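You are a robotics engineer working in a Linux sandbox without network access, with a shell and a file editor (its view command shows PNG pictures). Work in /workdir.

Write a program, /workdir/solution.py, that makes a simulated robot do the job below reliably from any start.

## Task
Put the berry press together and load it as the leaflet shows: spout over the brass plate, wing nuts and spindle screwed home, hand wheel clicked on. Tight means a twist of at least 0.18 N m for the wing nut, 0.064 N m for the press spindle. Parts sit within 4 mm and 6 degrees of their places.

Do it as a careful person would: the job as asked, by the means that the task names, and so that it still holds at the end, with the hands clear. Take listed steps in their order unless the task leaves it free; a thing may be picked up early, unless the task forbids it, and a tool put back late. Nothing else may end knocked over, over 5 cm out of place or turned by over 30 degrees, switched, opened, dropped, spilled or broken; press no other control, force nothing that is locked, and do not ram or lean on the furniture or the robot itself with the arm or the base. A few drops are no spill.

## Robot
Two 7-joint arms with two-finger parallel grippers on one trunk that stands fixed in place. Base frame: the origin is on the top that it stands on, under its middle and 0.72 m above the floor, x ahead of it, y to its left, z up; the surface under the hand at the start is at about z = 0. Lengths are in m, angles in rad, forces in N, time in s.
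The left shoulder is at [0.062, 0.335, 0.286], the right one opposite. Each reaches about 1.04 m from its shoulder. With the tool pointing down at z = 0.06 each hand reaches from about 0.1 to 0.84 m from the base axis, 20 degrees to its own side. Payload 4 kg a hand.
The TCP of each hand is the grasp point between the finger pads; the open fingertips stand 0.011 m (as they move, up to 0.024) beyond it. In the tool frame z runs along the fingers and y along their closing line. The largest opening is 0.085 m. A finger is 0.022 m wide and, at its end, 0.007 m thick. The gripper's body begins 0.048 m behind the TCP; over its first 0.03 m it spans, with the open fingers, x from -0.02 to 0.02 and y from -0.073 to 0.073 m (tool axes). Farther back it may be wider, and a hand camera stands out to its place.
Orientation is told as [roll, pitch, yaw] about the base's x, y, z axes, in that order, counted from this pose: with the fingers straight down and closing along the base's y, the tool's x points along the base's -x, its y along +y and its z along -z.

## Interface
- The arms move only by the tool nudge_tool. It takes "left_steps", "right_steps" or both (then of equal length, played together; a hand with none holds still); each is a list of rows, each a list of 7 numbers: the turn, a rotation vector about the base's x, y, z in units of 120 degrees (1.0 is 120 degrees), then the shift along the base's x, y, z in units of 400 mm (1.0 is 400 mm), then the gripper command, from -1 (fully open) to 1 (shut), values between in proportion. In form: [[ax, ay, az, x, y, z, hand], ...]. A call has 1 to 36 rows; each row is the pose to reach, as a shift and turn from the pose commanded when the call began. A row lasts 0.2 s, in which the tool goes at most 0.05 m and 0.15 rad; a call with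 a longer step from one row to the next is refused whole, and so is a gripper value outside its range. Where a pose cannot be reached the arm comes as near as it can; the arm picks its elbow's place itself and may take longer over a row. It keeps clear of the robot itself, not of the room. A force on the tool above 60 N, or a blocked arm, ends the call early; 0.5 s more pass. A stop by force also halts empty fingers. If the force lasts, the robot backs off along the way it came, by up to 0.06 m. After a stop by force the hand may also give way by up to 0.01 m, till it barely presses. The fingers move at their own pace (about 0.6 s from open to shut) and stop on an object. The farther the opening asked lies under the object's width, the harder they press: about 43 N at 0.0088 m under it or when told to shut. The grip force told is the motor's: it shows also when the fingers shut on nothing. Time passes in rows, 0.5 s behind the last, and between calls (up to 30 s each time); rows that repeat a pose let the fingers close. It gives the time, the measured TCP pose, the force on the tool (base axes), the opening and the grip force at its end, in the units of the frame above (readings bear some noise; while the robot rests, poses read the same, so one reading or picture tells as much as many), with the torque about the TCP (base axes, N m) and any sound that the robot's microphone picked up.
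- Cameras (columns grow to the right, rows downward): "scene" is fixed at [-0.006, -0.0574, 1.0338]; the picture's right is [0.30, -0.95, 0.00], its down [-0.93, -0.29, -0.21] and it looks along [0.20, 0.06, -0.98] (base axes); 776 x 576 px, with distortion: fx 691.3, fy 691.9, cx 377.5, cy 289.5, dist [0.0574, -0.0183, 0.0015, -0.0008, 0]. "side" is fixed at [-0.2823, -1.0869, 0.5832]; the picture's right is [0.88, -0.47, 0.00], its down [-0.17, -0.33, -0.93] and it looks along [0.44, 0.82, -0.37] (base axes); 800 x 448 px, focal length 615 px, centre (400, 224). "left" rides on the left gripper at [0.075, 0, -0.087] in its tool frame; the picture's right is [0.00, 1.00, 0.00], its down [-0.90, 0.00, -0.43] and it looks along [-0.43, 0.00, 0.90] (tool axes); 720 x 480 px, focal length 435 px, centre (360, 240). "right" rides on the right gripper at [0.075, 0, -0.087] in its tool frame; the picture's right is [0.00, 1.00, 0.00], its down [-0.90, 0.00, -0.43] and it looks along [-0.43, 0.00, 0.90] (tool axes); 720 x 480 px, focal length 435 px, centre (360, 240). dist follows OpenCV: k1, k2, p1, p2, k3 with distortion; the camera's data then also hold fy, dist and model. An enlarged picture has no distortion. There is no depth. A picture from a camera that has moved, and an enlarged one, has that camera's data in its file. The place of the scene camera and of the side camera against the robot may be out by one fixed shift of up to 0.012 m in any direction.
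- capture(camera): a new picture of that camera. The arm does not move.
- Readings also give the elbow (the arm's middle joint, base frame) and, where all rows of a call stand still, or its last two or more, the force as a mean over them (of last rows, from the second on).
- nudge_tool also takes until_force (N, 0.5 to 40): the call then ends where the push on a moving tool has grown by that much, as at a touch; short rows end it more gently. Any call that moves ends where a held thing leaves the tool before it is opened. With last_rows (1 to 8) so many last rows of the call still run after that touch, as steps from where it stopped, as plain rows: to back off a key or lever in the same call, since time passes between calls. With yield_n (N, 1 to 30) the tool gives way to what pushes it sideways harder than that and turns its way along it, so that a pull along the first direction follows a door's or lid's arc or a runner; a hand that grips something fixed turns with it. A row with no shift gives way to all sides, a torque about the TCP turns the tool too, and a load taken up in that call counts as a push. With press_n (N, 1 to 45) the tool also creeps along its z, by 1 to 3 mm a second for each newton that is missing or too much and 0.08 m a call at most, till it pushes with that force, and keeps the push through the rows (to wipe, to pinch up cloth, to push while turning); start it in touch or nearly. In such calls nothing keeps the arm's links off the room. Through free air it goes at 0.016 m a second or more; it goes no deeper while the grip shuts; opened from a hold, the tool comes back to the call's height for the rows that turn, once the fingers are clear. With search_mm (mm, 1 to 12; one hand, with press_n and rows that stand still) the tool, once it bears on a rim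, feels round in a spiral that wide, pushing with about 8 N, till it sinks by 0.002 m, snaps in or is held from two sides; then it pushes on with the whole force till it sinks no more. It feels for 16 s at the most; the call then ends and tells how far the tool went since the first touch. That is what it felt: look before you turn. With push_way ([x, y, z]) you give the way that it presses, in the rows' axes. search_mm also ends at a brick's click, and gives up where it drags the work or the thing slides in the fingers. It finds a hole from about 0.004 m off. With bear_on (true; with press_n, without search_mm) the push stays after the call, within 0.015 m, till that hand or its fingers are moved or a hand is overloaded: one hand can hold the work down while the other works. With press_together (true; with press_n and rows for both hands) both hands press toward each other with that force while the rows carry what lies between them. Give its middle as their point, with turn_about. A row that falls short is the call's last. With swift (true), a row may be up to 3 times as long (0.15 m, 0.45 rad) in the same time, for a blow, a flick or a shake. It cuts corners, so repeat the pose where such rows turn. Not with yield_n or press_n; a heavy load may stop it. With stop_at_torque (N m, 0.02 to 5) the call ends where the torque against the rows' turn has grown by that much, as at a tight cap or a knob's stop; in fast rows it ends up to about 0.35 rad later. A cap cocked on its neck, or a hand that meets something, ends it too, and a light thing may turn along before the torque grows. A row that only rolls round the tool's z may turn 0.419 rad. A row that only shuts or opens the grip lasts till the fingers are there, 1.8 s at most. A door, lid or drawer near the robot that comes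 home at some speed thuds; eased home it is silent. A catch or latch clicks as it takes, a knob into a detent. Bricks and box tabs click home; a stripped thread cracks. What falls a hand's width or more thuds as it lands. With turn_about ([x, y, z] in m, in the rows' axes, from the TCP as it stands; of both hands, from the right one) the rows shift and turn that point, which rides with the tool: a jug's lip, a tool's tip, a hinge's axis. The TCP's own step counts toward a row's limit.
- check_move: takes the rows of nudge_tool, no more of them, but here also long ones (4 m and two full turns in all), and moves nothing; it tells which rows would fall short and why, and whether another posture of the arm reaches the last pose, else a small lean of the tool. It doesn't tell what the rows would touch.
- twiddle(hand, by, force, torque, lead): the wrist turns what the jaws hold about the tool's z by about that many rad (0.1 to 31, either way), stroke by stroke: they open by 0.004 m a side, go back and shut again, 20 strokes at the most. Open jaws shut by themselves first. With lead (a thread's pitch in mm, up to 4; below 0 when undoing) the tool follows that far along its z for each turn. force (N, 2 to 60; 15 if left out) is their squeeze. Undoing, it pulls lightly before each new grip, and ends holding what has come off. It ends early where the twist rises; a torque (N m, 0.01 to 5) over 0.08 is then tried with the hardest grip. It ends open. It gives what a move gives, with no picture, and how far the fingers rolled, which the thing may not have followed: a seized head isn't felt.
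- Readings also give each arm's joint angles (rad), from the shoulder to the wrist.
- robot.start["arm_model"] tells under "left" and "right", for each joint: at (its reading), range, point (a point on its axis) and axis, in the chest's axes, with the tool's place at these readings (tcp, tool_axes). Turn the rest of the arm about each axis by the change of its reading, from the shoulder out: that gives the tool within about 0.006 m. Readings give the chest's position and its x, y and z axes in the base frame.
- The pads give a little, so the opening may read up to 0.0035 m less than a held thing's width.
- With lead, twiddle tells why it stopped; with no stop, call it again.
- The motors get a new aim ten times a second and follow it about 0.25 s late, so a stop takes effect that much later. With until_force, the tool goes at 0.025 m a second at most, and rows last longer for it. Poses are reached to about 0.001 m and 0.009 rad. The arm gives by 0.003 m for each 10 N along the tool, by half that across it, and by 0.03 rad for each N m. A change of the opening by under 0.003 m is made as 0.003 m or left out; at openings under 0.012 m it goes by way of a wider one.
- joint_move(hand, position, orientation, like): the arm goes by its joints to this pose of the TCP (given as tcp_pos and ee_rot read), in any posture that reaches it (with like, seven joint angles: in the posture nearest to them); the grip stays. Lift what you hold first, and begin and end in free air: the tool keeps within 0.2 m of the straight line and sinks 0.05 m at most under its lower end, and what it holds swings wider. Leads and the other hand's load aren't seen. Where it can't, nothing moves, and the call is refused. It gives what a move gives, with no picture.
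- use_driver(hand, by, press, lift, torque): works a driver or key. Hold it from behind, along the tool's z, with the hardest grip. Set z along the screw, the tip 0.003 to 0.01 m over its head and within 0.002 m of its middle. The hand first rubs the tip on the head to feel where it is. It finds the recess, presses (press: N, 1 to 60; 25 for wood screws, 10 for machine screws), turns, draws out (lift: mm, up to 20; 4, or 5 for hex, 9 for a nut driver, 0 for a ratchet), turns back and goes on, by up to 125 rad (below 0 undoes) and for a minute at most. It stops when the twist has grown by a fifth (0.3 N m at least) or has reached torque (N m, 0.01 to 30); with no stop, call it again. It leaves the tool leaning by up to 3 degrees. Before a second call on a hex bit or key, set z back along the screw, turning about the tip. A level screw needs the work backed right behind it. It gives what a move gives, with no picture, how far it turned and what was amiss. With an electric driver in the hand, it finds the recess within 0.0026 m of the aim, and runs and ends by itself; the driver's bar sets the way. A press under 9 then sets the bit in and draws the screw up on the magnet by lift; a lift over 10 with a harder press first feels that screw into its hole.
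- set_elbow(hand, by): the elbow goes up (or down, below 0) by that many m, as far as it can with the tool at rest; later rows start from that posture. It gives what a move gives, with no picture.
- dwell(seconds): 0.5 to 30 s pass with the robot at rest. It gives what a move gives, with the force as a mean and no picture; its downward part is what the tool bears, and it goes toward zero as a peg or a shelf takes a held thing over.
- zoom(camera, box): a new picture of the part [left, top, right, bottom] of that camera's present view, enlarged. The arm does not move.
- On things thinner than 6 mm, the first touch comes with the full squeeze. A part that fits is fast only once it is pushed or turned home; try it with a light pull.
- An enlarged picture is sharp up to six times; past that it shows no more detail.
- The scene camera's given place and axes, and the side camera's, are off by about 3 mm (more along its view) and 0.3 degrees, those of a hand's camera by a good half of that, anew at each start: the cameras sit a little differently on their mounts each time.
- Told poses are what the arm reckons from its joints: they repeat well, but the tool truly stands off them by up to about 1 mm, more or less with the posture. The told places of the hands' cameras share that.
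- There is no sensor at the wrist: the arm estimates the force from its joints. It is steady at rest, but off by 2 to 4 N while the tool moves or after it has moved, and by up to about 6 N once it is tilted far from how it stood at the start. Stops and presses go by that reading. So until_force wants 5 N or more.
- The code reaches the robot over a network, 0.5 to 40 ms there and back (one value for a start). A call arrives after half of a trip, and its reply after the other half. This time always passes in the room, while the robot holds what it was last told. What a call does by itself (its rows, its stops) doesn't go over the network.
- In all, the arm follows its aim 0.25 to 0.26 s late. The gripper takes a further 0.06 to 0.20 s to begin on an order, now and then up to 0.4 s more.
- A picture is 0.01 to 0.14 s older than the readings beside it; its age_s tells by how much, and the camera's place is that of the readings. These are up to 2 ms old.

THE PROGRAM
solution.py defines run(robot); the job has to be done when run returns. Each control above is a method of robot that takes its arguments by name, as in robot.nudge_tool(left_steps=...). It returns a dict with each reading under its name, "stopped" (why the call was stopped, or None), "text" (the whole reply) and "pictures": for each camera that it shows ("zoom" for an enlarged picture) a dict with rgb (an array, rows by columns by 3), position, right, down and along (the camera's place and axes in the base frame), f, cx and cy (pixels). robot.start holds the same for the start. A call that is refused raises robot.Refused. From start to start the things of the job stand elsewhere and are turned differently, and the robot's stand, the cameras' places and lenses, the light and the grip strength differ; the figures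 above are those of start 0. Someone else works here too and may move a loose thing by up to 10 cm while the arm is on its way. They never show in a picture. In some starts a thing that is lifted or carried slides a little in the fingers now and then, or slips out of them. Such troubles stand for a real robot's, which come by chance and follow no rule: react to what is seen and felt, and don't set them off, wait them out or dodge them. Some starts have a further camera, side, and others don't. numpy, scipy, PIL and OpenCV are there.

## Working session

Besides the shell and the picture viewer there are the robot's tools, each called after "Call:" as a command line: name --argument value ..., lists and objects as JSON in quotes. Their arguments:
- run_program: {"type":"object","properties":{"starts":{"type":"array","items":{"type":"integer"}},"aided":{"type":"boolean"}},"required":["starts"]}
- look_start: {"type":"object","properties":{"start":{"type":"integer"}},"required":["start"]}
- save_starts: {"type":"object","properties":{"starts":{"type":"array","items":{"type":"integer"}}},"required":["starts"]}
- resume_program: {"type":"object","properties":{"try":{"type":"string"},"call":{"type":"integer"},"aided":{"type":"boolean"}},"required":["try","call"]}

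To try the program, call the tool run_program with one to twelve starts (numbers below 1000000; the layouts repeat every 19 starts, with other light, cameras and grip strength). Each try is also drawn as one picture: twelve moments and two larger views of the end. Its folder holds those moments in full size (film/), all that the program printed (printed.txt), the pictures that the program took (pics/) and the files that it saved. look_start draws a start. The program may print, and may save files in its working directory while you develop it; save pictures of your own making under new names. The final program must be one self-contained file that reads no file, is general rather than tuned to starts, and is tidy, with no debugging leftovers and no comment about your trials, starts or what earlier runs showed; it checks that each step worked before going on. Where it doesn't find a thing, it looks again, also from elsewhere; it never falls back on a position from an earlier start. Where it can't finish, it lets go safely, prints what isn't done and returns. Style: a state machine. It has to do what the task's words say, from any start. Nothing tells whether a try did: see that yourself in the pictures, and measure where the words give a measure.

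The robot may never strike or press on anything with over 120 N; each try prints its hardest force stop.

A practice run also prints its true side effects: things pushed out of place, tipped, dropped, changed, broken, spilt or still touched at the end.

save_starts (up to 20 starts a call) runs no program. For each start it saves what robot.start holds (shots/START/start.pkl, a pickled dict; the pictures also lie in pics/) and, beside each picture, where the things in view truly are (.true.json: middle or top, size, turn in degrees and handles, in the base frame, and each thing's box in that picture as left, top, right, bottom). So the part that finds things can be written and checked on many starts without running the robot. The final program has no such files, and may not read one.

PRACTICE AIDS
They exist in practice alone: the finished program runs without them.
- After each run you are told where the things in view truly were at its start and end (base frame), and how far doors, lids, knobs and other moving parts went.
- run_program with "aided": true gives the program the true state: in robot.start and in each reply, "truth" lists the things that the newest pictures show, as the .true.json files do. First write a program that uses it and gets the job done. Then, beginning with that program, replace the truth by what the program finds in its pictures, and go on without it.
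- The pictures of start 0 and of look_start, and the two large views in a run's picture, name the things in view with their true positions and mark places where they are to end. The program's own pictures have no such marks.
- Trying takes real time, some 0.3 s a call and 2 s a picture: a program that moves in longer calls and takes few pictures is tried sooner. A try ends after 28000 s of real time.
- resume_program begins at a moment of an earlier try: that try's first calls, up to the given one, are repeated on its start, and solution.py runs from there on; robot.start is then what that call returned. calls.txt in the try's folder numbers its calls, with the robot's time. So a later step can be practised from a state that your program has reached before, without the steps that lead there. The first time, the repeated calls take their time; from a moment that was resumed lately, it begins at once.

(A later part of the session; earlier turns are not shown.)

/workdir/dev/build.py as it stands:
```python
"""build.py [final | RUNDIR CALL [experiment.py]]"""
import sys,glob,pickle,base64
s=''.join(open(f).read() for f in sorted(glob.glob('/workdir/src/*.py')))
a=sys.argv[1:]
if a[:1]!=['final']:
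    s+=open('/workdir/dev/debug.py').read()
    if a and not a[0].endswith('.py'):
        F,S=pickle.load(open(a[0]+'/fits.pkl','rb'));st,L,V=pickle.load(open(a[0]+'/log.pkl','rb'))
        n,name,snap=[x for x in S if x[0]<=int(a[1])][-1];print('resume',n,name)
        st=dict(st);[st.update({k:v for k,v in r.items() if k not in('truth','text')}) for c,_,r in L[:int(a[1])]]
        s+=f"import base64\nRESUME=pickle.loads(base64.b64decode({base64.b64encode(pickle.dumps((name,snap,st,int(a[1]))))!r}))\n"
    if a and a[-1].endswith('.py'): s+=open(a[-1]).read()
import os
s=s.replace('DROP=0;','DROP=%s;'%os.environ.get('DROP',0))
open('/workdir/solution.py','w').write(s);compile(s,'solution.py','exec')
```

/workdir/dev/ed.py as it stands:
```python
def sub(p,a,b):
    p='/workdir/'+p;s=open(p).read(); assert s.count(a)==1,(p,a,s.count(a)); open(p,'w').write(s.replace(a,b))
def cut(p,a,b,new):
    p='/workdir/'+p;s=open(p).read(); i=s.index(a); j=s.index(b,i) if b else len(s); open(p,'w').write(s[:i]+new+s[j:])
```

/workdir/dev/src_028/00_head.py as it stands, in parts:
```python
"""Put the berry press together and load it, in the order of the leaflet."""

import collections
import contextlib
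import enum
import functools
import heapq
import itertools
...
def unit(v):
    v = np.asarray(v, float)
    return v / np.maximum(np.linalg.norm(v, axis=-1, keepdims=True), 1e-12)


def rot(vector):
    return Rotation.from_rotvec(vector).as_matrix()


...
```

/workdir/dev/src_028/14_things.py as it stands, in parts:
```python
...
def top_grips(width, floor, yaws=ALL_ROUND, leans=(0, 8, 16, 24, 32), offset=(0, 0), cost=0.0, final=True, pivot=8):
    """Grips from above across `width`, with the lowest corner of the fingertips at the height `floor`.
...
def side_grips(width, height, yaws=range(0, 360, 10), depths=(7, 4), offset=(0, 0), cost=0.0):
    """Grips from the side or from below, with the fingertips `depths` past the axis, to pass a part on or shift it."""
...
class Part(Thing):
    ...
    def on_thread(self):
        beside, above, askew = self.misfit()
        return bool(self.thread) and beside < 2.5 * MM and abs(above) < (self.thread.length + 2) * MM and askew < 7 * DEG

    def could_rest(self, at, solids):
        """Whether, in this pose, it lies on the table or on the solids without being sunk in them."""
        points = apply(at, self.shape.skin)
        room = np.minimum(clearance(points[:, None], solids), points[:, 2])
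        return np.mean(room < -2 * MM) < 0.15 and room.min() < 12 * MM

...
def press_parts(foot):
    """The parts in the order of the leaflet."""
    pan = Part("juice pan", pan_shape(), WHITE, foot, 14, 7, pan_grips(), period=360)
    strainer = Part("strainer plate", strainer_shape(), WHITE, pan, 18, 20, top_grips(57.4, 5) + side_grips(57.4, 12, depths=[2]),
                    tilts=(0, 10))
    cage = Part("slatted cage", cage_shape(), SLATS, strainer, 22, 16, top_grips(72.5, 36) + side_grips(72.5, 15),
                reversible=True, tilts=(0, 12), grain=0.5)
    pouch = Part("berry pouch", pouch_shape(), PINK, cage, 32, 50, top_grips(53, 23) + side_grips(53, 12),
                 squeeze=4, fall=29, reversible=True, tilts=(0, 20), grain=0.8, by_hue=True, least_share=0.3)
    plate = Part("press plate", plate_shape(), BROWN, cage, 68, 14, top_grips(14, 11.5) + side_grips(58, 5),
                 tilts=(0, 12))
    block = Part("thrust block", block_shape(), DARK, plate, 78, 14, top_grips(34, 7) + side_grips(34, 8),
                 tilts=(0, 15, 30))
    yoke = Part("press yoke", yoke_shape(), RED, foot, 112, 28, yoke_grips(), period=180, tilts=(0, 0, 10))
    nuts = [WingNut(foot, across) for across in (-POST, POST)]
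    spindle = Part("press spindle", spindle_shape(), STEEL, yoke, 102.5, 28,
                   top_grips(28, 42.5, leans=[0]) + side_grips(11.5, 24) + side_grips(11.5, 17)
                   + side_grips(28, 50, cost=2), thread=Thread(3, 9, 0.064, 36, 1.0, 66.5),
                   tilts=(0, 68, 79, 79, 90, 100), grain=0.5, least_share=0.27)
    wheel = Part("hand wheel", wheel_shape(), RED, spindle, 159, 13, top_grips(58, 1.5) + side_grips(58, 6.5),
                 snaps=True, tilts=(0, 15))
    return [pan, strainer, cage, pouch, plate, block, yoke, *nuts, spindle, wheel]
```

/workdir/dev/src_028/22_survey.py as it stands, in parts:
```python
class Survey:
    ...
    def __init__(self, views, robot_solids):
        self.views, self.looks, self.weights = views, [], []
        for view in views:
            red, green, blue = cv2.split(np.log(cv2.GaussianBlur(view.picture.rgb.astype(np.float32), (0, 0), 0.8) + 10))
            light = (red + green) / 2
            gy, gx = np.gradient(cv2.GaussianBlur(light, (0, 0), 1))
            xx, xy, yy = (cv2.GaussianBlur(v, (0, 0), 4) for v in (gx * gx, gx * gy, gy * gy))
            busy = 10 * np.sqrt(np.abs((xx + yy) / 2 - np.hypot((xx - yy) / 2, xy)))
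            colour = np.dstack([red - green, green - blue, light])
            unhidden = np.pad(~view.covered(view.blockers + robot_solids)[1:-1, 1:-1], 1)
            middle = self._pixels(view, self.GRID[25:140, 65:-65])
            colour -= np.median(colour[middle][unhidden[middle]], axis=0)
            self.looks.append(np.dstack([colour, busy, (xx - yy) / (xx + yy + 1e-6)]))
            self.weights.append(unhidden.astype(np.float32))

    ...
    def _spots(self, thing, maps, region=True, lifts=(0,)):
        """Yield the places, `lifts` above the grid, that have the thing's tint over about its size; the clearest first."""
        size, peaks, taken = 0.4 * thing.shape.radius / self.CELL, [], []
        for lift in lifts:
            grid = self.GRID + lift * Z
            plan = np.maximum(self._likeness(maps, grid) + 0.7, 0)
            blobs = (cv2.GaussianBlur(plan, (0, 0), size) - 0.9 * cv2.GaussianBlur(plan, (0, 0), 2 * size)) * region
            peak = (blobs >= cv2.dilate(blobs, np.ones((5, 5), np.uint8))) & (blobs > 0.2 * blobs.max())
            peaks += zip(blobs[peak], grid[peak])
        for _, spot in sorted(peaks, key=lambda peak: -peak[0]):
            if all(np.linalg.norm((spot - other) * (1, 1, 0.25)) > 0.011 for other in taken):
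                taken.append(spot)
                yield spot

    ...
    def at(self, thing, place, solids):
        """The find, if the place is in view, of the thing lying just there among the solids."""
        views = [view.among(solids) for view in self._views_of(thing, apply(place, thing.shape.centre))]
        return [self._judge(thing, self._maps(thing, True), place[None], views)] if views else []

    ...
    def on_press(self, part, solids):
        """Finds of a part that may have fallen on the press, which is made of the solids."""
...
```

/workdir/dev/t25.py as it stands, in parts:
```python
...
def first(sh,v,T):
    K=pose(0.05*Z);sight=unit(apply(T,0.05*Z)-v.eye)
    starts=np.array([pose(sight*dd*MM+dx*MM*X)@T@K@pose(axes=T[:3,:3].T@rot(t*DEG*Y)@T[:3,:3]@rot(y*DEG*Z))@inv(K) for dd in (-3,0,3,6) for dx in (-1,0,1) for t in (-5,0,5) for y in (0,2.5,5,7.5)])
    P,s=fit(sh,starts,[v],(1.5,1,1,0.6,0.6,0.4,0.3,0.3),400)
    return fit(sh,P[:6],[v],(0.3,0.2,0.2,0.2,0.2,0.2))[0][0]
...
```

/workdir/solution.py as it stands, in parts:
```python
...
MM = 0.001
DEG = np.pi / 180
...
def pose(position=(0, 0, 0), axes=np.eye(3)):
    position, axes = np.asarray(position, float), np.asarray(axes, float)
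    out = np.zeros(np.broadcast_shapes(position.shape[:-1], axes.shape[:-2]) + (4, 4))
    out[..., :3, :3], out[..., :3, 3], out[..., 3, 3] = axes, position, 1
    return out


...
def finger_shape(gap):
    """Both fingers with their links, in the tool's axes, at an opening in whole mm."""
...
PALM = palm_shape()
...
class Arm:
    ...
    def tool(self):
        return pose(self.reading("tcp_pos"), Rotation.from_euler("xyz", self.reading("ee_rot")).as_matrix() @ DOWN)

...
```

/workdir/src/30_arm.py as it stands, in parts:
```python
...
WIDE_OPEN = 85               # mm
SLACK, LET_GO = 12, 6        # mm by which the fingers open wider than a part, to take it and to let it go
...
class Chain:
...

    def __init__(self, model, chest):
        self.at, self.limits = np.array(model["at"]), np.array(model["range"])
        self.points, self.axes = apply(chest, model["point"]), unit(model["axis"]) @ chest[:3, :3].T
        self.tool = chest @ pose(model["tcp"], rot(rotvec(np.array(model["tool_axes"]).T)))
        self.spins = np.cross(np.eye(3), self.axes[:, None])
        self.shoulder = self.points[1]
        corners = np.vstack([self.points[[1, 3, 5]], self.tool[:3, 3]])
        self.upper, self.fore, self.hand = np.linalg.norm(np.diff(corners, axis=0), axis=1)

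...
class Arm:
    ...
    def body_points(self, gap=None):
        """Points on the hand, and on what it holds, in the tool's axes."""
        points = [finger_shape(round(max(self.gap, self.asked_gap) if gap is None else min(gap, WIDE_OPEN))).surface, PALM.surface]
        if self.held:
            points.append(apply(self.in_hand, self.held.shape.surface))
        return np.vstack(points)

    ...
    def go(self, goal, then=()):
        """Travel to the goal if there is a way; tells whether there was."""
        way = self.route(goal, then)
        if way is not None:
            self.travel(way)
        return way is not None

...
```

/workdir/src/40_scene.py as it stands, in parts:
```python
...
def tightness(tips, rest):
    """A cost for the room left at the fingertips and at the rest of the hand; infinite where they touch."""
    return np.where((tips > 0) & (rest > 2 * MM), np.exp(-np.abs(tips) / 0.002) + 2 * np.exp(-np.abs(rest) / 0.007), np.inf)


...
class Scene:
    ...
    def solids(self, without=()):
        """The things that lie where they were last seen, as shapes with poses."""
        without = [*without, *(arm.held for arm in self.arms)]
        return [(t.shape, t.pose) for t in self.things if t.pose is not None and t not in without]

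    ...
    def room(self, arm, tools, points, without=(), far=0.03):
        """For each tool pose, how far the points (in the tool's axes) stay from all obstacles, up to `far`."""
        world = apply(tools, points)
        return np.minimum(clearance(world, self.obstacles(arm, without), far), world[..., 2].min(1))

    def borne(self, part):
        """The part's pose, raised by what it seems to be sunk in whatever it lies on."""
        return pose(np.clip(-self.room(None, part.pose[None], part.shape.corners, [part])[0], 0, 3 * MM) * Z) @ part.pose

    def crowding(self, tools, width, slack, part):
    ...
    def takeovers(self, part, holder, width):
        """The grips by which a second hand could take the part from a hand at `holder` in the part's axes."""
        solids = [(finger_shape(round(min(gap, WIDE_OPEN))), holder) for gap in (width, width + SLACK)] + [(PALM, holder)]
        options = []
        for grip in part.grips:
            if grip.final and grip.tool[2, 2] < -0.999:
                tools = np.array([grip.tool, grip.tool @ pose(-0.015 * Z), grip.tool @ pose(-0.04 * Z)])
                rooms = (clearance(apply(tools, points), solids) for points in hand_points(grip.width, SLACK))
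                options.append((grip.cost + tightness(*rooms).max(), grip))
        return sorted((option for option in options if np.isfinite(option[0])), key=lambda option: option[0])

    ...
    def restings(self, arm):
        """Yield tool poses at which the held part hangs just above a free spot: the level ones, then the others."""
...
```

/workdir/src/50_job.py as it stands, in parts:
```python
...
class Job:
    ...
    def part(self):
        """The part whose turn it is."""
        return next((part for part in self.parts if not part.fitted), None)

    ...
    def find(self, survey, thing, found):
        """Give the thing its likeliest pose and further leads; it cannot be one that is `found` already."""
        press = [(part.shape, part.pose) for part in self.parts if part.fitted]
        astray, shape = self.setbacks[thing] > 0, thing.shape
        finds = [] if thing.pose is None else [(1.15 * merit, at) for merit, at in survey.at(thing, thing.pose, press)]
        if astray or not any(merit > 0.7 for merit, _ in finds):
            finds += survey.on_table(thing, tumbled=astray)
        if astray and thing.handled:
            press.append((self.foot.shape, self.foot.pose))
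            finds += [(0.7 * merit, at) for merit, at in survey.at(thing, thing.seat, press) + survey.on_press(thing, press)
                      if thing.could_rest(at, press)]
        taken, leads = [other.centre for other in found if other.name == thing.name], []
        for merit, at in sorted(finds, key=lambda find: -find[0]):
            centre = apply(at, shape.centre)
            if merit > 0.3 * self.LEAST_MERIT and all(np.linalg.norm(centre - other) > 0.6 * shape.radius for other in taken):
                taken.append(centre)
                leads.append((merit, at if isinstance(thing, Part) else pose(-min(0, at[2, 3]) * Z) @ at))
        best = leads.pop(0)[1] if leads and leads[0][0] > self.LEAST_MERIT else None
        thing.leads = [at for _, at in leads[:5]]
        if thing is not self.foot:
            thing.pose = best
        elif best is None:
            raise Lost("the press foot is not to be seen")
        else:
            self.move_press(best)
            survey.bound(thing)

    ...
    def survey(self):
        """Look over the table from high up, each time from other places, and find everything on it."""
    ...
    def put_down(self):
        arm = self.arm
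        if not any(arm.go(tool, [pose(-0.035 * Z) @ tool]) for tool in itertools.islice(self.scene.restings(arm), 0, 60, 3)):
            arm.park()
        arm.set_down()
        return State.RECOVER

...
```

```bash
cd /workdir/dev; cat > e.py <<'E'
from ed import *
p='src/14_things.py'
sub(p,"""        return bool(self.thread) and beside < 2.5 * MM and abs(above) < (self.thread.length + 2) * MM and askew < 7 * DEG
""","""        return (bool(self.thread) and abs(above) < (self.thread.length + 2) * MM
                and beside < 2.5 * MM and askew < 7 * DEG)
""")
sub(p,"""pan, 18, 20, top_grips(57.4, 5) + side_grips(57.4, 12, depths=[2]),
                    tilts=(0, 10))""","""pan, 18, 20,
                    top_grips(57.4, 5) + side_grips(57.4, 12, depths=[2]), tilts=(0, 10))""")
p='src/22_survey.py'
sub(p,"""            red, green, blue = cv2.split(np.log(cv2.GaussianBlur(view.picture.rgb.astype(np.float32), (0, 0), 0.8) + 10))
""","""            soft = cv2.GaussianBlur(view.picture.rgb.astype(np.float32), (0, 0), 0.8)
            red, green, blue = cv2.split(np.log(soft + 10))
""")
sub(p,"Yield the places, `lifts` above the grid, that have the thing's tint over about its size; the clearest first.","Yield the patches of the thing's tint and size, `lifts` above the grid; the clearest first.")
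p='src/30_arm.py'
sub(p,"""        points = [finger_shape(round(max(self.gap, self.asked_gap) if gap is None else min(gap, WIDE_OPEN))).surface, PALM.surface]
""","""        gap = max(self.gap, self.asked_gap) if gap is None else min(gap, WIDE_OPEN)
        points = [finger_shape(round(gap)).surface, PALM.surface]
""")
p='src/40_scene.py'
sub(p,"""    return np.where((tips > 0) & (rest > 2 * MM), np.exp(-np.abs(tips) / 0.002) + 2 * np.exp(-np.abs(rest) / 0.007), np.inf)
""","""    cost = np.exp(-np.abs(tips) / 0.002) + 2 * np.exp(-np.abs(rest) / 0.007)
    return np.where((tips > 0) & (rest > 2 * MM), cost, np.inf)
""")
sub(p,"""        return pose(np.clip(-self.room(None, part.pose[None], part.shape.corners, [part])[0], 0, 3 * MM) * Z) @ part.pose
""","""        sunk = -self.room(None, part.pose[None], part.shape.corners, [part])[0]
        return pose(np.clip(sunk, 0, 3 * MM) * Z) @ part.pose
""")
sub(p,"""for gap in (width, width + SLACK)] + [(PALM, holder)]
""","""for gap in (width, width + SLACK)]
        solids.append((PALM, holder))
""")
p='src/50_job.py'
sub(p,"""            finds += [(0.7 * merit, at) for merit, at in survey.at(thing, thing.seat, press) + survey.on_press(thing, press)
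                      if thing.could_rest(at, press)]
""","""            fallen = survey.at(thing, thing.seat, press) + survey.on_press(thing, press)
            finds += [(0.7 * merit, at) for merit, at in fallen if thing.could_rest(at, press)]
""")
sub(p,"""            if merit > 0.3 * self.LEAST_MERIT and all(np.linalg.norm(centre - other) > 0.6 * shape.radius for other in taken):
""","""            apart = all(np.linalg.norm(centre - other) > 0.6 * shape.radius for other in taken)
            if apart and merit > 0.3 * self.LEAST_MERIT:
""")
sub(p,"""        if not any(arm.go(tool, [pose(-0.035 * Z) @ tool]) for tool in itertools.islice(self.scene.restings(arm), 0, 60, 3)):
""","""        restings = itertools.islice(self.scene.restings(arm), 0, 60, 3)
        if not any(arm.go(tool, [pose(-0.035 * Z) @ tool]) for tool in restings):
""")
E
python e.py; cd ..; python dev/build.py final; awk 'length>120' solution.py; python - <<'E'
import ast,re,collections
s=open('/workdir/solution.py').read();t=ast.parse(s)
loads=collections.Counter()
for n in ast.walk(t):
    if isinstance(n,ast.Name) and isinstance(n.ctx,ast.Load): loads[n.id]+=1
    if isinstance(n,ast.Attribute) and isinstance(n.ctx,ast.Load): loads[n.attr]+=1
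for n in ast.walk(t):
    if isinstance(n,(ast.FunctionDef,ast.ClassDef)) and not loads[n.name] and not loads[n.name.upper()] and n.name!='__init__': print('def',n.name)
    if isinstance(n,ast.Attribute) and isinstance(n.ctx,ast.Store) and not loads[n.attr]: print('attr',n.attr)
    if isinstance(n,ast.Name) and isinstance(n.ctx,ast.Store) and not loads[n.id] and n.id!='_': print('name',n.id)
    if isinstance(n,ast.FunctionDef):
        L={m.id for m in ast.walk(n) if isinstance(m,ast.Name) and isinstance(m.ctx,ast.Load)}
        S={m.id for m in ast.walk(n) if isinstance(m,ast.Name) and isinstance(m.ctx,ast.Store)}|{a.arg for a in n.args.args}
        if S-L-{'_','self'}: print(n.name,S-L)
print(re.findall(r'truth|pickle|open\(|debug|trial',s),len(re.findall(r'\n\n\n\n',s)),[l for l in s.split('\n') if l!=l.rstrip()],repr(s[-30:]))
E
grep -n -B3 "^# ---" solution.py | grep -v "^[0-9]*[-:]#" | head -50; grep -c . solution.py
```

```text
        up = rot(unit(lean) * np.interp(np.linalg.norm(lean) / DEG, (0, 45, 80, 85), (0, 45, 45, 0)) * DEG) @ -arm.tool[:3, 2]
[] 0 [] '(robot):\n    Job(robot).run()\n'
24-SHIFT_ONLY, SIDEWAYS = (0, 0, 0, 1, 1, 1), (0, 0, 0, 1, 1, 0)
25-
26-
--
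85-    return np.stack([np.cos(a), np.sin(a), np.zeros_like(a)], -1)
86-
87-
--
387-FOREARM = Shape(25).tube(52, 0, 315)
388-
389-
--
603-    return [pan, strainer, cage, pouch, plate, block, yoke, *nuts, spindle, wheel]
604-
605-
--
948-        return found
949-
950-
--
1392-        self.in_hand = pose(-self.depth_error) @ self._see_held()
1393-        return np.linalg.norm(apply(self.in_hand - before, part.shape.corners), axis=1).max()
1394-
--
1614-                yield from ((arm, first, sweep[-1]) for first in starts[clear(starts, [part])][:1])
1615-
1616-
1752
```

```bash
cd /workdir/dev; cat > e.py <<'E'
from ed import *
sub('src/40_scene.py',"""        up = rot(unit(lean) * np.interp(np.linalg.norm(lean) / DEG, (0, 45, 80, 85), (0, 45, 45, 0)) * DEG) @ -arm.tool[:3, 2]
""","""        righting = np.interp(np.linalg.norm(lean) / DEG, (0, 45, 80, 85), (0, 45, 45, 0)) * DEG
        up = rot(righting * unit(lean)) @ -arm.tool[:3, 2]
""")
sub('src/00_head.py','''"""Put the berry press together and load it, in the order of the leaflet."""
''','''"""Put the berry press together and load it, in the order of the leaflet.

Things are found by fitting models of their edges to the pictures of the hand cameras. A state machine (Job)
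takes one part after the other to the press and checks it there by sight, twist or sound. After a setback it
empties the hands, looks again and repeats the step.
"""
''')
E
python e.py; cd ..; python dev/build.py final; cp solution.py dev/final_029.py
```

```text
(no output)
```

Call:
run_program --starts '[69,70,71,72,73,74,75,76,77,78,79,80]'

```text
start 69: the program ran to its end; ended at 918 s after 649 calls; force stops 0; side effects: none; picture: runs/029_start69/film.png
truly, at the start (base frame, m): press foot middle [0.28, -0.023, 0.07], turned 79.0 degrees; juice pan middle [0.431, 0.179, 0.022], turned -147.0 degrees; strainer plate middle [0.258, 0.162, 0.017], turned 28.0 degrees; slatted cage middle [0.213, 0.318, 0.037], turned 100.0 degrees; berry pouch middle [0.176, -0.224, 0.018], turned 169.0 degrees; press plate middle [0.167, -0.414, 0.012], turned 9.0 degrees; thrust block middle [0.187, -0.306, 0.011], turned -77.0 degrees; press yoke middle [0.342, -0.295, 0.019], turned -90.0 degrees; wing nut middle [0.391, -0.209, 0.02], turned -45.0 degrees; wing nut middle [0.456, -0.243, 0.02], turned -142.0 degrees; press spindle middle [0.352, -0.169, 0.015], turned 47.0 degrees; hand wheel middle [0.5, 0.325, 0.019], turned 148.0 degrees; right berry press parts board middle [0.357, -0.295, 0.019], turned -90.0 degrees; left berry press parts board middle [0.365, 0.229, 0.005], turned -92.0 degrees; berry press leaflet middle [0.621, -0.02, 0.133], turned -90.0 degrees
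truly, at the end (base frame, m): press foot middle [0.28, -0.023, 0.07], turned 79.0 degrees; juice pan middle [0.286, -0.024, 0.026], turned 79.0 degrees; strainer plate middle [0.274, -0.021, 0.025], turned 8.0 degrees; slatted cage middle [0.274, -0.022, 0.052], turned -168.0 degrees; berry pouch middle [0.273, -0.023, 0.05], turned -168.0 degrees; press plate middle [0.275, -0.022, 0.08], turned 125.0 degrees; thrust block middle [0.274, -0.022, 0.089], turned -150.0 degrees; press yoke middle [0.272, -0.021, 0.121], turned -101.0 degrees; wing nut middle [0.286, 0.046, 0.133], turned -15.0 degrees; wing nut middle [0.26, -0.09, 0.133], turned -31.0 degrees; press spindle middle [0.272, -0.021, 0.137], turned 131.0 degrees; hand wheel middle [0.272, -0.021, 0.169], turned 74.0 degrees; right berry press parts board middle [0.357, -0.295, 0.019], turned -90.0 degrees
The press is together and loaded.

start 70: the program ran to its end; ended at 954 s after 646 calls; force stops 0; side effects: none; picture: runs/029_start70/film.png
truly, at the start (base frame, m): press foot middle [0.402, -0.087, 0.07], turned 94.0 degrees; juice pan middle [0.422, 0.139, 0.022], turned -147.0 degrees; strainer plate middle [0.187, 0.208, 0.013], turned -1.0 degrees; slatted cage middle [0.239, 0.338, 0.036], turned 25.0 degrees; berry pouch middle [0.167, -0.301, 0.018], turned 3.0 degrees; press plate middle [0.252, -0.386, 0.022], turned 64.0 degrees; thrust block middle [0.236, -0.48, 0.016], turned -47.0 degrees; press yoke middle [0.374, -0.374, 0.019], turned -69.0 degrees; wing nut middle [0.524, -0.41, 0.007], turned -86.0 degrees; wing nut middle [0.484, -0.242, 0.02], turned -154.0 degrees; press spindle middle [0.52, -0.34, 0.016], turned 45.0 degrees; hand wheel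 middle [0.396, 0.317, 0.016], turned -167.0 degrees; berry press leaflet middle [0.622, -0.08, 0.133], turned -90.0 degrees; right berry press parts board middle [0.357, -0.345, 0.019], turned -90.0 degrees; left berry press parts board middle [0.356, 0.189, 0.005], turned -92.0 degrees
truly, at the end (base frame, m): press foot middle [0.402, -0.087, 0.07], turned 94.0 degrees; juice pan middle [0.408, -0.086, 0.026], turned 94.0 degrees; strainer plate middle [0.396, -0.088, 0.025], turned 30.0 degrees; slatted cage middle [0.396, -0.088, 0.052], turned -49.0 degrees; berry pouch middle [0.396, -0.089, 0.05], turned 79.0 degrees; press plate middle [0.396, -0.088, 0.08], turned 148.0 degrees; thrust block middle [0.395, -0.088, 0.089], turned 64.0 degrees; press yoke middle [0.395, -0.088, 0.121], turned 95.0 degrees; wing nut middle [0.4, -0.156, 0.133], turned 49.0 degrees; wing nut middle [0.39, -0.019, 0.133], turned 62.0 degrees; press spindle middle [0.395, -0.088, 0.137], turned 125.0 degrees; hand wheel middle [0.395, -0.088, 0.169], turned 29.0 degrees; right berry press parts board middle [0.357, -0.345, 0.019], turned -90.0 degrees
The press is together and loaded.

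start 71: the program ran to its end; ended at 990 s after 700 calls; force stops 0; side effects: none; picture: runs/029_start71/film.png
truly, at the start (base frame, m): press foot middle [0.308, -0.041, 0.07], turned 160.0 degrees; juice pan middle [0.413, 0.173, 0.022], turned -148.0 degrees; strainer plate middle [0.202, 0.167, 0.017], turned 163.0 degrees; slatted cage middle [0.196, 0.356, 0.035], turned -128.0 degrees; berry pouch middle [0.181, -0.192, 0.018], turned 83.0 degrees; press plate middle [0.172, -0.4, 0.012], turned 38.0 degrees; thrust block middle [0.276, -0.36, 0.021], turned -80.0 degrees; press yoke middle [0.397, -0.424, 0.017], turned 12.0 degrees; wing nut middle [0.38, -0.335, 0.02], turned 135.0 degrees; wing nut middle [0.488, -0.353, 0.02], turned -101.0 degrees; press spindle middle [0.368, -0.147, 0.011], turned 123.0 degrees; hand wheel middle [0.404, 0.355, 0.015], turned -2.0 degrees; berry press leaflet middle [0.626, -0.035, 0.133], turned -91.0 degrees; right berry press parts board middle [0.357, -0.295, 0.019], turned -90.0 degrees; left berry press parts board middle [0.348, 0.225, 0.005], turned -93.0 degrees
truly, at the end (base frame, m): press foot middle [0.307, -0.041, 0.07], turned 160.0 degrees; juice pan middle [0.31, -0.035, 0.026], turned 160.0 degrees; strainer plate middle [0.306, -0.047, 0.025], turned 121.0 degrees; slatted cage middle [0.305, -0.048, 0.052], turned -74.0 degrees; berry pouch middle [0.305, -0.048, 0.05], turned 111.0 degrees; press plate middle [0.306, -0.048, 0.08], turned 140.0 degrees; thrust block middle [0.307, -0.047, 0.089], turned -68.0 degrees; press yoke middle [0.305, -0.047, 0.121], turned -20.0 degrees; wing nut middle [0.24, -0.024, 0.133], turned -26.0 degrees; wing nut middle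 [0.37, -0.071, 0.133], turned 50.0 degrees; press spindle middle [0.305, -0.047, 0.137], turned -158.0 degrees; hand wheel middle [0.305, -0.047, 0.169], turned -15.0 degrees; right berry press parts board middle [0.357, -0.295, 0.019], turned -90.0 degrees
Setback: the berry pouch did not come up with the hand.
The press is together and loaded.

start 72: the program ran to its end; ended at 1028 s after 739 calls; force stops 0; side effects: none; picture: runs/029_start72/film.png
truly, at the start (base frame, m): press foot middle [0.373, -0.041, 0.07], turned -80.0 degrees; juice pan middle [0.431, 0.192, 0.022], turned -144.0 degrees; strainer plate middle [0.209, 0.194, 0.015], turned 24.0 degrees; slatted cage middle [0.253, 0.349, 0.04], turned -132.0 degrees; berry pouch middle [0.172, -0.284, 0.018], turned -171.0 degrees; press plate middle [0.269, -0.309, 0.022], turned -89.0 degrees; thrust block middle [0.235, -0.457, 0.011], turned 169.0 degrees; press yoke middle [0.349, -0.299, 0.019], turned -89.0 degrees; wing nut middle [0.469, -0.27, 0.02], turned 66.0 degrees; wing nut middle [0.388, -0.179, 0.02], turned -3.0 degrees; press spindle middle [0.51, -0.34, 0.015], turned 44.0 degrees; hand wheel middle [0.368, 0.326, 0.019], turned 142.0 degrees; berry press leaflet middle [0.622, -0.03, 0.133], turned -90.0 degrees; left berry press parts board middle [0.363, 0.239, 0.005], turned -89.0 degrees; right berry press parts board middle [0.364, -0.299, 0.019], turned -89.0 degrees
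truly, at the end (base frame, m): press foot middle [0.373, -0.041, 0.07], turned -80.0 degrees; juice pan middle [0.367, -0.042, 0.026], turned -80.0 degrees; strainer plate middle [0.379, -0.04, 0.025], turned -16.0 degrees; slatted cage middle [0.38, -0.041, 0.052], turned 168.0 degrees; berry pouch middle [0.379, -0.04, 0.05], turned 113.0 degrees; press plate middle [0.38, -0.039, 0.08], turned -20.0 degrees; thrust block middle [0.38, -0.039, 0.089], turned -70.0 degrees; press yoke middle [0.38, -0.04, 0.121], turned -80.0 degrees; wing nut middle [0.368, 0.028, 0.133], turned -112.0 degrees; wing nut middle [0.392, -0.108, 0.133], turned -122.0 degrees; press spindle middle [0.38, -0.04, 0.137], turned -117.0 degrees; hand wheel middle [0.38, -0.04, 0.169], turned 84.0 degrees; right berry press parts board middle [0.364, -0.299, 0.019], turned -89.0 degrees; left berry press parts board middle [0.363, 0.239, 0.005], turned -89.0 degrees
Setback: the right arm did not arrive (stopped in row 13 (right hand): the held thing left the tool; the commanded pose is now the measured one).
The press is together and loaded.

start 73: the program ran to its end; ended at 929 s after 657 calls; force stops 0; side effects: none; picture: runs/029_start73/film.png
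truly, at the start (base frame, m): press foot middle [0.351, -0.021, 0.07], turned -100.0 degrees; juice pan middle [0.419, 0.188, 0.022], turned -149.0 degrees; strainer plate middle [0.241, 0.171, 0.017], turned 71.0 degrees; slatted cage middle [0.231, 0.374, 0.036], turned -118.0 degrees; berry pouch middle [0.163, -0.208, 0.018], turned 63.0 degrees; press plate middle [0.262, -0.303, 0.022], turned -90.0 degrees; thrust block middle [0.231, -0.374, 0.021], turned 147.0 degrees; press yoke middle [0.356, -0.326, 0.019], turned -98.0 degrees; wing nut middle [0.365, -0.151, 0.008], turned 9.0 degrees; wing nut middle [0.484, -0.248, 0.02], turned 64.0 degrees; press spindle middle [0.463, -0.361, 0.022], turned 111.0 degrees; hand wheel middle [0.494, 0.317, 0.019], turned -96.0 degrees; right berry press parts board middle [0.357, -0.295, 0.019], turned -90.0 degrees; berry press leaflet middle [0.621, -0.056, 0.133], turned -89.0 degrees; left berry press parts board middle [0.355, 0.241, 0.005], turned -94.0 degrees
truly, at the end (base frame, m): press foot middle [0.351, -0.021, 0.07], turned -100.0 degrees; juice pan middle [0.345, -0.021, 0.026], turned -100.0 degrees; strainer plate middle [0.357, -0.023, 0.025], turned 46.0 degrees; slatted cage middle [0.359, -0.023, 0.052], turned 145.0 degrees; berry pouch middle [0.356, -0.023, 0.05], turned 65.0 degrees; press plate middle [0.359, -0.022, 0.08], turned -53.0 degrees; thrust block middle [0.359, -0.022, 0.089], turned -149.0 degrees; press yoke middle [0.358, -0.023, 0.121], turned -100.0 degrees; wing nut middle [0.37, 0.045, 0.133], turned 64.0 degrees; wing nut middle [0.346, -0.091, 0.133], turned 139.0 degrees; press spindle middle [0.358, -0.023, 0.137], turned 67.0 degrees; hand wheel middle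 [0.358, -0.023, 0.169], turned -151.0 degrees; right berry press parts board middle [0.357, -0.295, 0.019], turned -90.0 degrees; left berry press parts board middle [0.355, 0.241, 0.005], turned -94.0 degrees
The press is together and loaded.

start 74: the program ran to its end; ended at 963 s after 677 calls; force stops 0; side effects: none; picture: runs/029_start74/film.png
truly, at the start (base frame, m): press foot middle [0.343, -0.052, 0.07], turned 79.0 degrees; juice pan middle [0.408, 0.144, 0.022], turned 58.0 degrees; strainer plate middle [0.2, 0.186, 0.014], turned -155.0 degrees; slatted cage middle [0.222, 0.366, 0.036], turned 4.0 degrees; berry pouch middle [0.17, -0.275, 0.018], turned -2.0 degrees; press plate middle [0.272, -0.297, 0.022], turned -89.0 degrees; thrust block middle [0.27, -0.402, 0.021], turned 139.0 degrees; press yoke middle [0.352, -0.288, 0.019], turned -89.0 degrees; wing nut middle [0.472, -0.195, 0.02], turned 86.0 degrees; wing nut middle [0.389, -0.404, 0.02], turned -130.0 degrees; press spindle middle [0.414, -0.348, 0.021], turned 76.0 degrees; hand wheel middle [0.46, 0.281, 0.019], turned -138.0 degrees; berry press leaflet middle [0.622, -0.03, 0.133], turned -90.0 degrees; right berry press parts board middle [0.367, -0.288, 0.019], turned -89.0 degrees; left berry press parts board middle [0.358, 0.225, 0.005], turned -92.0 degrees
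truly, at the end (base frame, m): press foot middle [0.343, -0.052, 0.07], turned 79.0 degrees; juice pan middle [0.349, -0.052, 0.026], turned 80.0 degrees; strainer plate middle [0.336, -0.05, 0.025], turned 178.0 degrees; slatted cage middle [0.336, -0.051, 0.052], turned -95.0 degrees; berry pouch middle [0.334, -0.051, 0.05], turned -126.0 degrees; press plate middle [0.337, -0.051, 0.08], turned -48.0 degrees; thrust block middle [0.337, -0.051, 0.089], turned -148.0 degrees; press yoke middle [0.336, -0.051, 0.121], turned -101.0 degrees; wing nut middle [0.323, -0.118, 0.133], turned 137.0 degrees; wing nut middle [0.349, 0.017, 0.133], turned -25.0 degrees; press spindle middle [0.336, -0.051, 0.137], turned 62.0 degrees; hand wheel middle [0.336, -0.051, 0.169], turned 168.0 degrees; right berry press parts board middle [0.367, -0.288, 0.019], turned -89.0 degrees
Setback: the fingers met something on the way to the press spindle.
The press is together and loaded.

start 75: the program ran to its end; ended at 948 s after 667 calls; force stops 0; side effects: none; picture: runs/029_start75/film.png
truly, at the start (base frame, m): press foot middle [0.247, 0.06, 0.07], turned -113.0 degrees; juice pan middle [0.431, 0.281, 0.022], turned -144.0 degrees; strainer plate middle [0.212, 0.246, 0.015], turned -24.0 degrees; slatted cage middle [0.208, 0.416, 0.037], turned 159.0 degrees; berry pouch middle [0.198, -0.123, 0.023], turned 46.0 degrees; press plate middle [0.262, -0.203, 0.022], turned -90.0 degrees; thrust block middle [0.22, -0.279, 0.021], turned -20.0 degrees; press yoke middle [0.351, -0.322, 0.018], turned 84.0 degrees; wing nut middle [0.434, -0.337, 0.007], turned 16.0 degrees; wing nut middle [0.462, -0.225, 0.02], turned 159.0 degrees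; press spindle middle [0.346, -0.151, 0.021], turned 36.0 degrees; hand wheel middle [0.344, 0.438, 0.019], turned 121.0 degrees; right berry press parts board middle [0.357, -0.195, 0.019], turned -90.0 degrees; left berry press parts board middle [0.362, 0.327, 0.005], turned -89.0 degrees; berry press leaflet middle [0.622, 0.07, 0.133], turned -90.0 degrees
truly, at the end (base frame, m): press foot middle [0.247, 0.06, 0.07], turned -113.0 degrees; juice pan middle [0.241, 0.063, 0.026], turned -113.0 degrees; strainer plate middle [0.252, 0.057, 0.025], turned 36.0 degrees; slatted cage middle [0.253, 0.057, 0.052], turned 34.0 degrees; berry pouch middle [0.253, 0.057, 0.05], turned 54.0 degrees; press plate middle [0.253, 0.057, 0.08], turned -58.0 degrees; thrust block middle [0.253, 0.058, 0.089], turned -16.0 degrees; press yoke middle [0.253, 0.057, 0.121], turned 67.0 degrees; wing nut middle [0.28, 0.121, 0.133], turned -113.0 degrees; wing nut middle [0.226, -0.006, 0.133], turned -96.0 degrees; press spindle middle [0.253, 0.057, 0.137], turned 30.0 degrees; hand wheel middle [0.253, 0.057, 0.169], turned 51.0 degrees; left berry press parts board middle [0.362, 0.327, 0.005], turned -89.0 degrees
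The press is together and loaded.

start 76: the program ran to its end; ended at 1110 s after 765 calls; force stops 0; side effects: none; picture: runs/029_start76/film.png
truly, at the start (base frame, m): press foot middle [0.298, -0.034, 0.07], turned -92.0 degrees; juice pan middle [0.364, 0.184, 0.022], turned 174.0 degrees; strainer plate middle [0.209, 0.131, 0.015], turned -17.0 degrees; slatted cage middle [0.215, 0.292, 0.04], turned 26.0 degrees; berry pouch middle [0.214, -0.212, 0.025], turned 1.0 degrees; press plate middle [0.168, -0.3, 0.012], turned -87.0 degrees; thrust block middle [0.244, -0.31, 0.021], turned 135.0 degrees; press yoke middle [0.392, -0.249, 0.019], turned 172.0 degrees; wing nut middle [0.313, -0.422, 0.02], turned 4.0 degrees; wing nut middle [0.392, -0.19, 0.01], turned -52.0 degrees; press spindle middle [0.476, -0.336, 0.017], turned -22.0 degrees; hand wheel middle [0.486, 0.251, 0.019], turned 1.0 degrees; berry press leaflet middle [0.623, -0.021, 0.133], turned -90.0 degrees; right berry press parts board middle [0.344, -0.315, 0.019], turned -103.0 degrees; left berry press parts board middle [0.355, 0.239, 0.005], turned -88.0 degrees
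truly, at the end (base frame, m): press foot middle [0.298, -0.033, 0.07], turned -91.0 degrees; juice pan middle [0.292, -0.032, 0.026], turned -90.0 degrees; strainer plate middle [0.304, -0.034, 0.025], turned -27.0 degrees; slatted cage middle [0.304, -0.034, 0.052], turned 47.0 degrees; berry pouch middle [0.305, -0.032, 0.05], turned -56.0 degrees; press plate middle [0.306, -0.034, 0.08], turned -164.0 degrees; thrust block middle [0.306, -0.034, 0.089], turned -175.0 degrees; press yoke middle [0.305, -0.034, 0.121], turned -91.0 degrees; wing nut middle [0.241, -0.358, 0.02], turned 7.0 degrees; wing nut middle [0.306, 0.036, 0.133], turned 70.0 degrees; press spindle middle [0.477, -0.336, 0.017], turned 0.0 degrees; hand wheel middle [0.486, 0.251, 0.019], turned 1.0 degrees; right berry press parts board middle [0.344, -0.316, 0.019], turned -103.0 degrees; left berry press parts board middle [0.355, 0.239, 0.005], turned -88.0 degrees
Setback: the wing nut is no longer where it was seen.
Setback: the wing nut cannot be passed on and has to be put down.
Setback: the wing nut cannot be passed on and has to be put down.
Setback: the wing nut cannot be passed on and has to be put down.
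Setback: the wing nut cannot be passed on and has to be put down.
Setback: the wing nut cannot be passed on and has to be put down.
Setback: the wing nut cannot be passed on and has to be put down.
Setback: the wing nut cannot be passed on and has to be put down.
Setback: the wing nut cannot be passed on and has to be put down.
Setback: the wing nut cannot be passed on and has to be put down.
Setback: the wing nut cannot be passed on and has to be put down.
Setback: the wing nut cannot be passed on and has to be put down.
Not done: wing nut, press spindle, hand wheel.

start 77: the program ran to its end; ended at 986 s after 700 calls; force stops 0; side effects: none; picture: runs/029_start77/film.png
truly, at the start (base frame, m): press foot middle [0.214, 0.059, 0.07], turned -179.0 degrees; juice pan middle [0.38, 0.223, 0.022], turned -101.0 degrees; strainer plate middle [0.217, 0.226, 0.017], turned -175.0 degrees; slatted cage middle [0.164, 0.431, 0.036], turned -78.0 degrees; berry pouch middle [0.207, -0.084, 0.028], turned -23.0 degrees; press plate middle [0.195, -0.355, 0.012], turned 17.0 degrees; thrust block middle [0.13, -0.214, 0.011], turned 42.0 degrees; press yoke middle [0.435, -0.269, 0.019], turned 106.0 degrees; wing nut middle [0.276, -0.198, 0.02], turned 97.0 degrees; wing nut middle [0.263, -0.301, 0.02], turned -26.0 degrees; press spindle middle [0.332, -0.301, 0.019], turned -31.0 degrees; hand wheel middle [0.4, 0.403, 0.019], turned -90.0 degrees; berry press leaflet middle [0.572, 0.07, 0.133], turned -90.0 degrees; right berry press parts board middle [0.297, -0.19, 0.019], turned -90.0 degrees; left berry press parts board middle [0.31, 0.323, 0.005], turned -90.0 degrees
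truly, at the end (base frame, m): press foot middle [0.214, 0.06, 0.07], turned -179.0 degrees; juice pan middle [0.214, 0.065, 0.026], turned -180.0 degrees; strainer plate middle [0.214, 0.052, 0.025], turned 172.0 degrees; slatted cage middle [0.215, 0.052, 0.052], turned -96.0 degrees; berry pouch middle [0.214, 0.052, 0.05], turned -34.0 degrees; press plate middle [0.215, 0.051, 0.08], turned -79.0 degrees; thrust block middle [0.215, 0.051, 0.089], turned -20.0 degrees; press yoke middle [0.214, 0.052, 0.121], turned -179.0 degrees; wing nut middle [0.283, 0.053, 0.133], turned -128.0 degrees; wing nut middle [0.145, 0.052, 0.133], turned 26.0 degrees; press spindle middle [0.214, 0.052, 0.137], turned 124.0 degrees; hand wheel middle [0.214, 0.052, 0.169], turned -164.0 degrees; left berry press parts board middle [0.31, 0.323, 0.005], turned -90.0 degrees
Setback: the hand wheel is no longer where it was seen.
The press is together and loaded.

start 78: the program ran to its end; ended at 908 s after 639 calls; force stops 0; side effects: none; picture: runs/029_start78/film.png
truly, at the start (base frame, m): press foot middle [0.317, 0.103, 0.07], turned -159.0 degrees; juice pan middle [0.37, 0.319, 0.022], turned -154.0 degrees; strainer plate middle [0.24, 0.277, 0.017], turned -88.0 degrees; slatted cage middle [0.186, 0.443, 0.036], turned 126.0 degrees; berry pouch middle [0.197, -0.058, 0.023], turned 56.0 degrees; press plate middle [0.165, -0.166, 0.012], turned 51.0 degrees; thrust block middle [0.201, -0.308, 0.011], turned 3.0 degrees; press yoke middle [0.325, -0.139, 0.019], turned -54.0 degrees; wing nut middle [0.453, -0.249, 0.02], turned 70.0 degrees; wing nut middle [0.432, -0.185, 0.02], turned -74.0 degrees; press spindle middle [0.496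, 0.007, 0.013], turned 70.0 degrees; hand wheel middle [0.477, 0.479, 0.019], turned -32.0 degrees; left berry press parts board middle [0.357, 0.383, 0.005], turned -87.0 degrees; berry press leaflet middle [0.622, 0.12, 0.133], turned -90.0 degrees; right berry press parts board middle [0.357, -0.145, 0.019], turned -90.0 degrees
truly, at the end (base frame, m): press foot middle [0.317, 0.103, 0.07], turned -159.0 degrees; juice pan middle [0.315, 0.109, 0.026], turned -159.0 degrees; strainer plate middle [0.32, 0.096, 0.025], turned -107.0 degrees; slatted cage middle [0.32, 0.096, 0.052], turned -50.0 degrees; berry pouch middle [0.32, 0.097, 0.05], turned 104.0 degrees; press plate middle [0.32, 0.096, 0.08], turned 82.0 degrees; thrust block middle [0.321, 0.096, 0.089], turned 19.0 degrees; press yoke middle [0.319, 0.097, 0.121], turned -159.0 degrees; wing nut middle [0.255, 0.072, 0.133], turned -109.0 degrees; wing nut middle [0.384, 0.121, 0.133], turned 154.0 degrees; press spindle middle [0.319, 0.097, 0.137], turned -124.0 degrees; hand wheel middle [0.319, 0.097, 0.169], turned -93.0 degrees; left berry press parts board middle [0.357, 0.383, 0.005], turned -88.0 degrees
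The press is together and loaded.

start 79: the program ran to its end; ended at 911 s after 641 calls; force stops 0; side effects: none; picture: runs/029_start79/film.png
truly, at the start (base frame, m): press foot middle [0.279, -0.042, 0.07], turned -167.0 degrees; juice pan middle [0.353, 0.169, 0.022], turned -50.0 degrees; strainer plate middle [0.204, 0.19, 0.015], turned 80.0 degrees; slatted cage middle [0.197, 0.334, 0.036], turned 134.0 degrees; berry pouch middle [0.248, -0.222, 0.028], turned -113.0 degrees; press plate middle [0.253, -0.459, 0.012], turned -16.0 degrees; thrust block middle [0.179, -0.363, 0.011], turned -56.0 degrees; press yoke middle [0.351, -0.409, 0.019], turned -77.0 degrees; wing nut middle [0.473, -0.266, 0.02], turned -40.0 degrees; wing nut middle [0.399, -0.236, 0.02], turned -116.0 degrees; press spindle middle [0.379, -0.143, 0.011], turned 90.0 degrees; hand wheel middle [0.376, 0.368, 0.015], turned -76.0 degrees; berry press leaflet middle [0.622, -0.03, 0.133], turned -90.0 degrees; right berry press parts board middle [0.368, -0.303, 0.019], turned -90.0 degrees; left berry press parts board middle [0.357, 0.235, 0.005], turned -90.0 degrees
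truly, at the end (base frame, m): press foot middle [0.279, -0.042, 0.07], turned -167.0 degrees; juice pan middle [0.277, -0.037, 0.026], turned -168.0 degrees; strainer plate middle [0.279, -0.049, 0.025], turned 53.0 degrees; slatted cage middle [0.28, -0.049, 0.052], turned -131.0 degrees; berry pouch middle [0.281, -0.048, 0.05], turned -69.0 degrees; press plate middle [0.281, -0.048, 0.08], turned 60.0 degrees; thrust block middle [0.281, -0.048, 0.089], turned -122.0 degrees; press yoke middle [0.28, -0.049, 0.121], turned 13.0 degrees; wing nut middle [0.348, -0.033, 0.133], turned 54.0 degrees; wing nut middle [0.213, -0.064, 0.133], turned 70.0 degrees; press spindle middle [0.28, -0.049, 0.137], turned -99.0 degrees; hand wheel middle [0.28, -0.049, 0.169], turned 131.0 degrees; right berry press parts board middle [0.368, -0.303, 0.019], turned -90.0 degrees; left berry press parts board middle [0.357, 0.235, 0.005], turned -90.0 degrees
The press is together and loaded.

start 80: the program ran to its end; ended at 1303 s after 887 calls; force stops 0; side effects: none; picture: runs/029_start80/film.png
truly, at the start (base frame, m): press foot middle [0.317, 0.02, 0.07], turned -90.0 degrees; juice pan middle [0.402, 0.221, 0.022], turned -155.0 degrees; strainer plate middle [0.225, 0.217, 0.017], turned 161.0 degrees; slatted cage middle [0.208, 0.353, 0.04], turned -150.0 degrees; berry pouch middle [0.178, -0.194, 0.018], turned 80.0 degrees; press plate middle [0.193, -0.325, 0.017], turned 25.0 degrees; thrust block middle [0.206, -0.397, 0.011], turned -13.0 degrees; press yoke middle [0.347, -0.308, 0.019], turned -120.0 degrees; wing nut middle [0.512, -0.218, 0.01], turned -154.0 degrees; wing nut middle [0.338, -0.111, 0.011], turned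 -93.0 degrees; press spindle middle [0.454, -0.358, 0.017], turned -151.0 degrees; hand wheel middle [0.411, 0.412, 0.019], turned 11.0 degrees; right berry press parts board middle [0.357, -0.245, 0.019], turned -90.0 degrees; berry press leaflet middle [0.622, 0.02, 0.133], turned -90.0 degrees; left berry press parts board middle [0.322, 0.298, 0.005], turned -87.0 degrees
truly, at the end (base frame, m): press foot middle [0.317, 0.02, 0.07], turned -90.0 degrees; juice pan middle [0.311, 0.02, 0.026], turned -90.0 degrees; strainer plate middle [0.325, 0.02, 0.025], turned 148.0 degrees; slatted cage middle [0.325, 0.02, 0.052], turned 150.0 degrees; berry pouch middle [0.323, 0.02, 0.05], turned 111.0 degrees; press plate middle [0.325, 0.02, 0.08], turned -52.0 degrees; thrust block middle [0.325, 0.02, 0.089], turned -166.0 degrees; press yoke middle [0.324, 0.019, 0.121], turned -90.0 degrees; wing nut middle [0.324, 0.089, 0.133], turned -110.0 degrees; wing nut middle [0.324, -0.049, 0.133], turned 168.0 degrees; press spindle middle [0.324, 0.019, 0.137], turned 52.0 degrees; hand wheel middle [0.324, 0.019, 0.169], turned -48.0 degrees; left berry press parts board middle [0.322, 0.298, 0.005], turned -87.0 degrees; right berry press parts board middle [0.357, -0.245, 0.019], turned -90.0 degrees
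Setback: the right arm did not arrive (stopped in row 22 (right hand): the held thing left the tool; the commanded pose is now the measured one).
Setback: the thrust block is no longer where it was seen.
Setback: the wing nut cannot be passed on and has to be put down.
Setback: the wing nut cannot be passed on and has to be put down.
The press is together and loaded.
```

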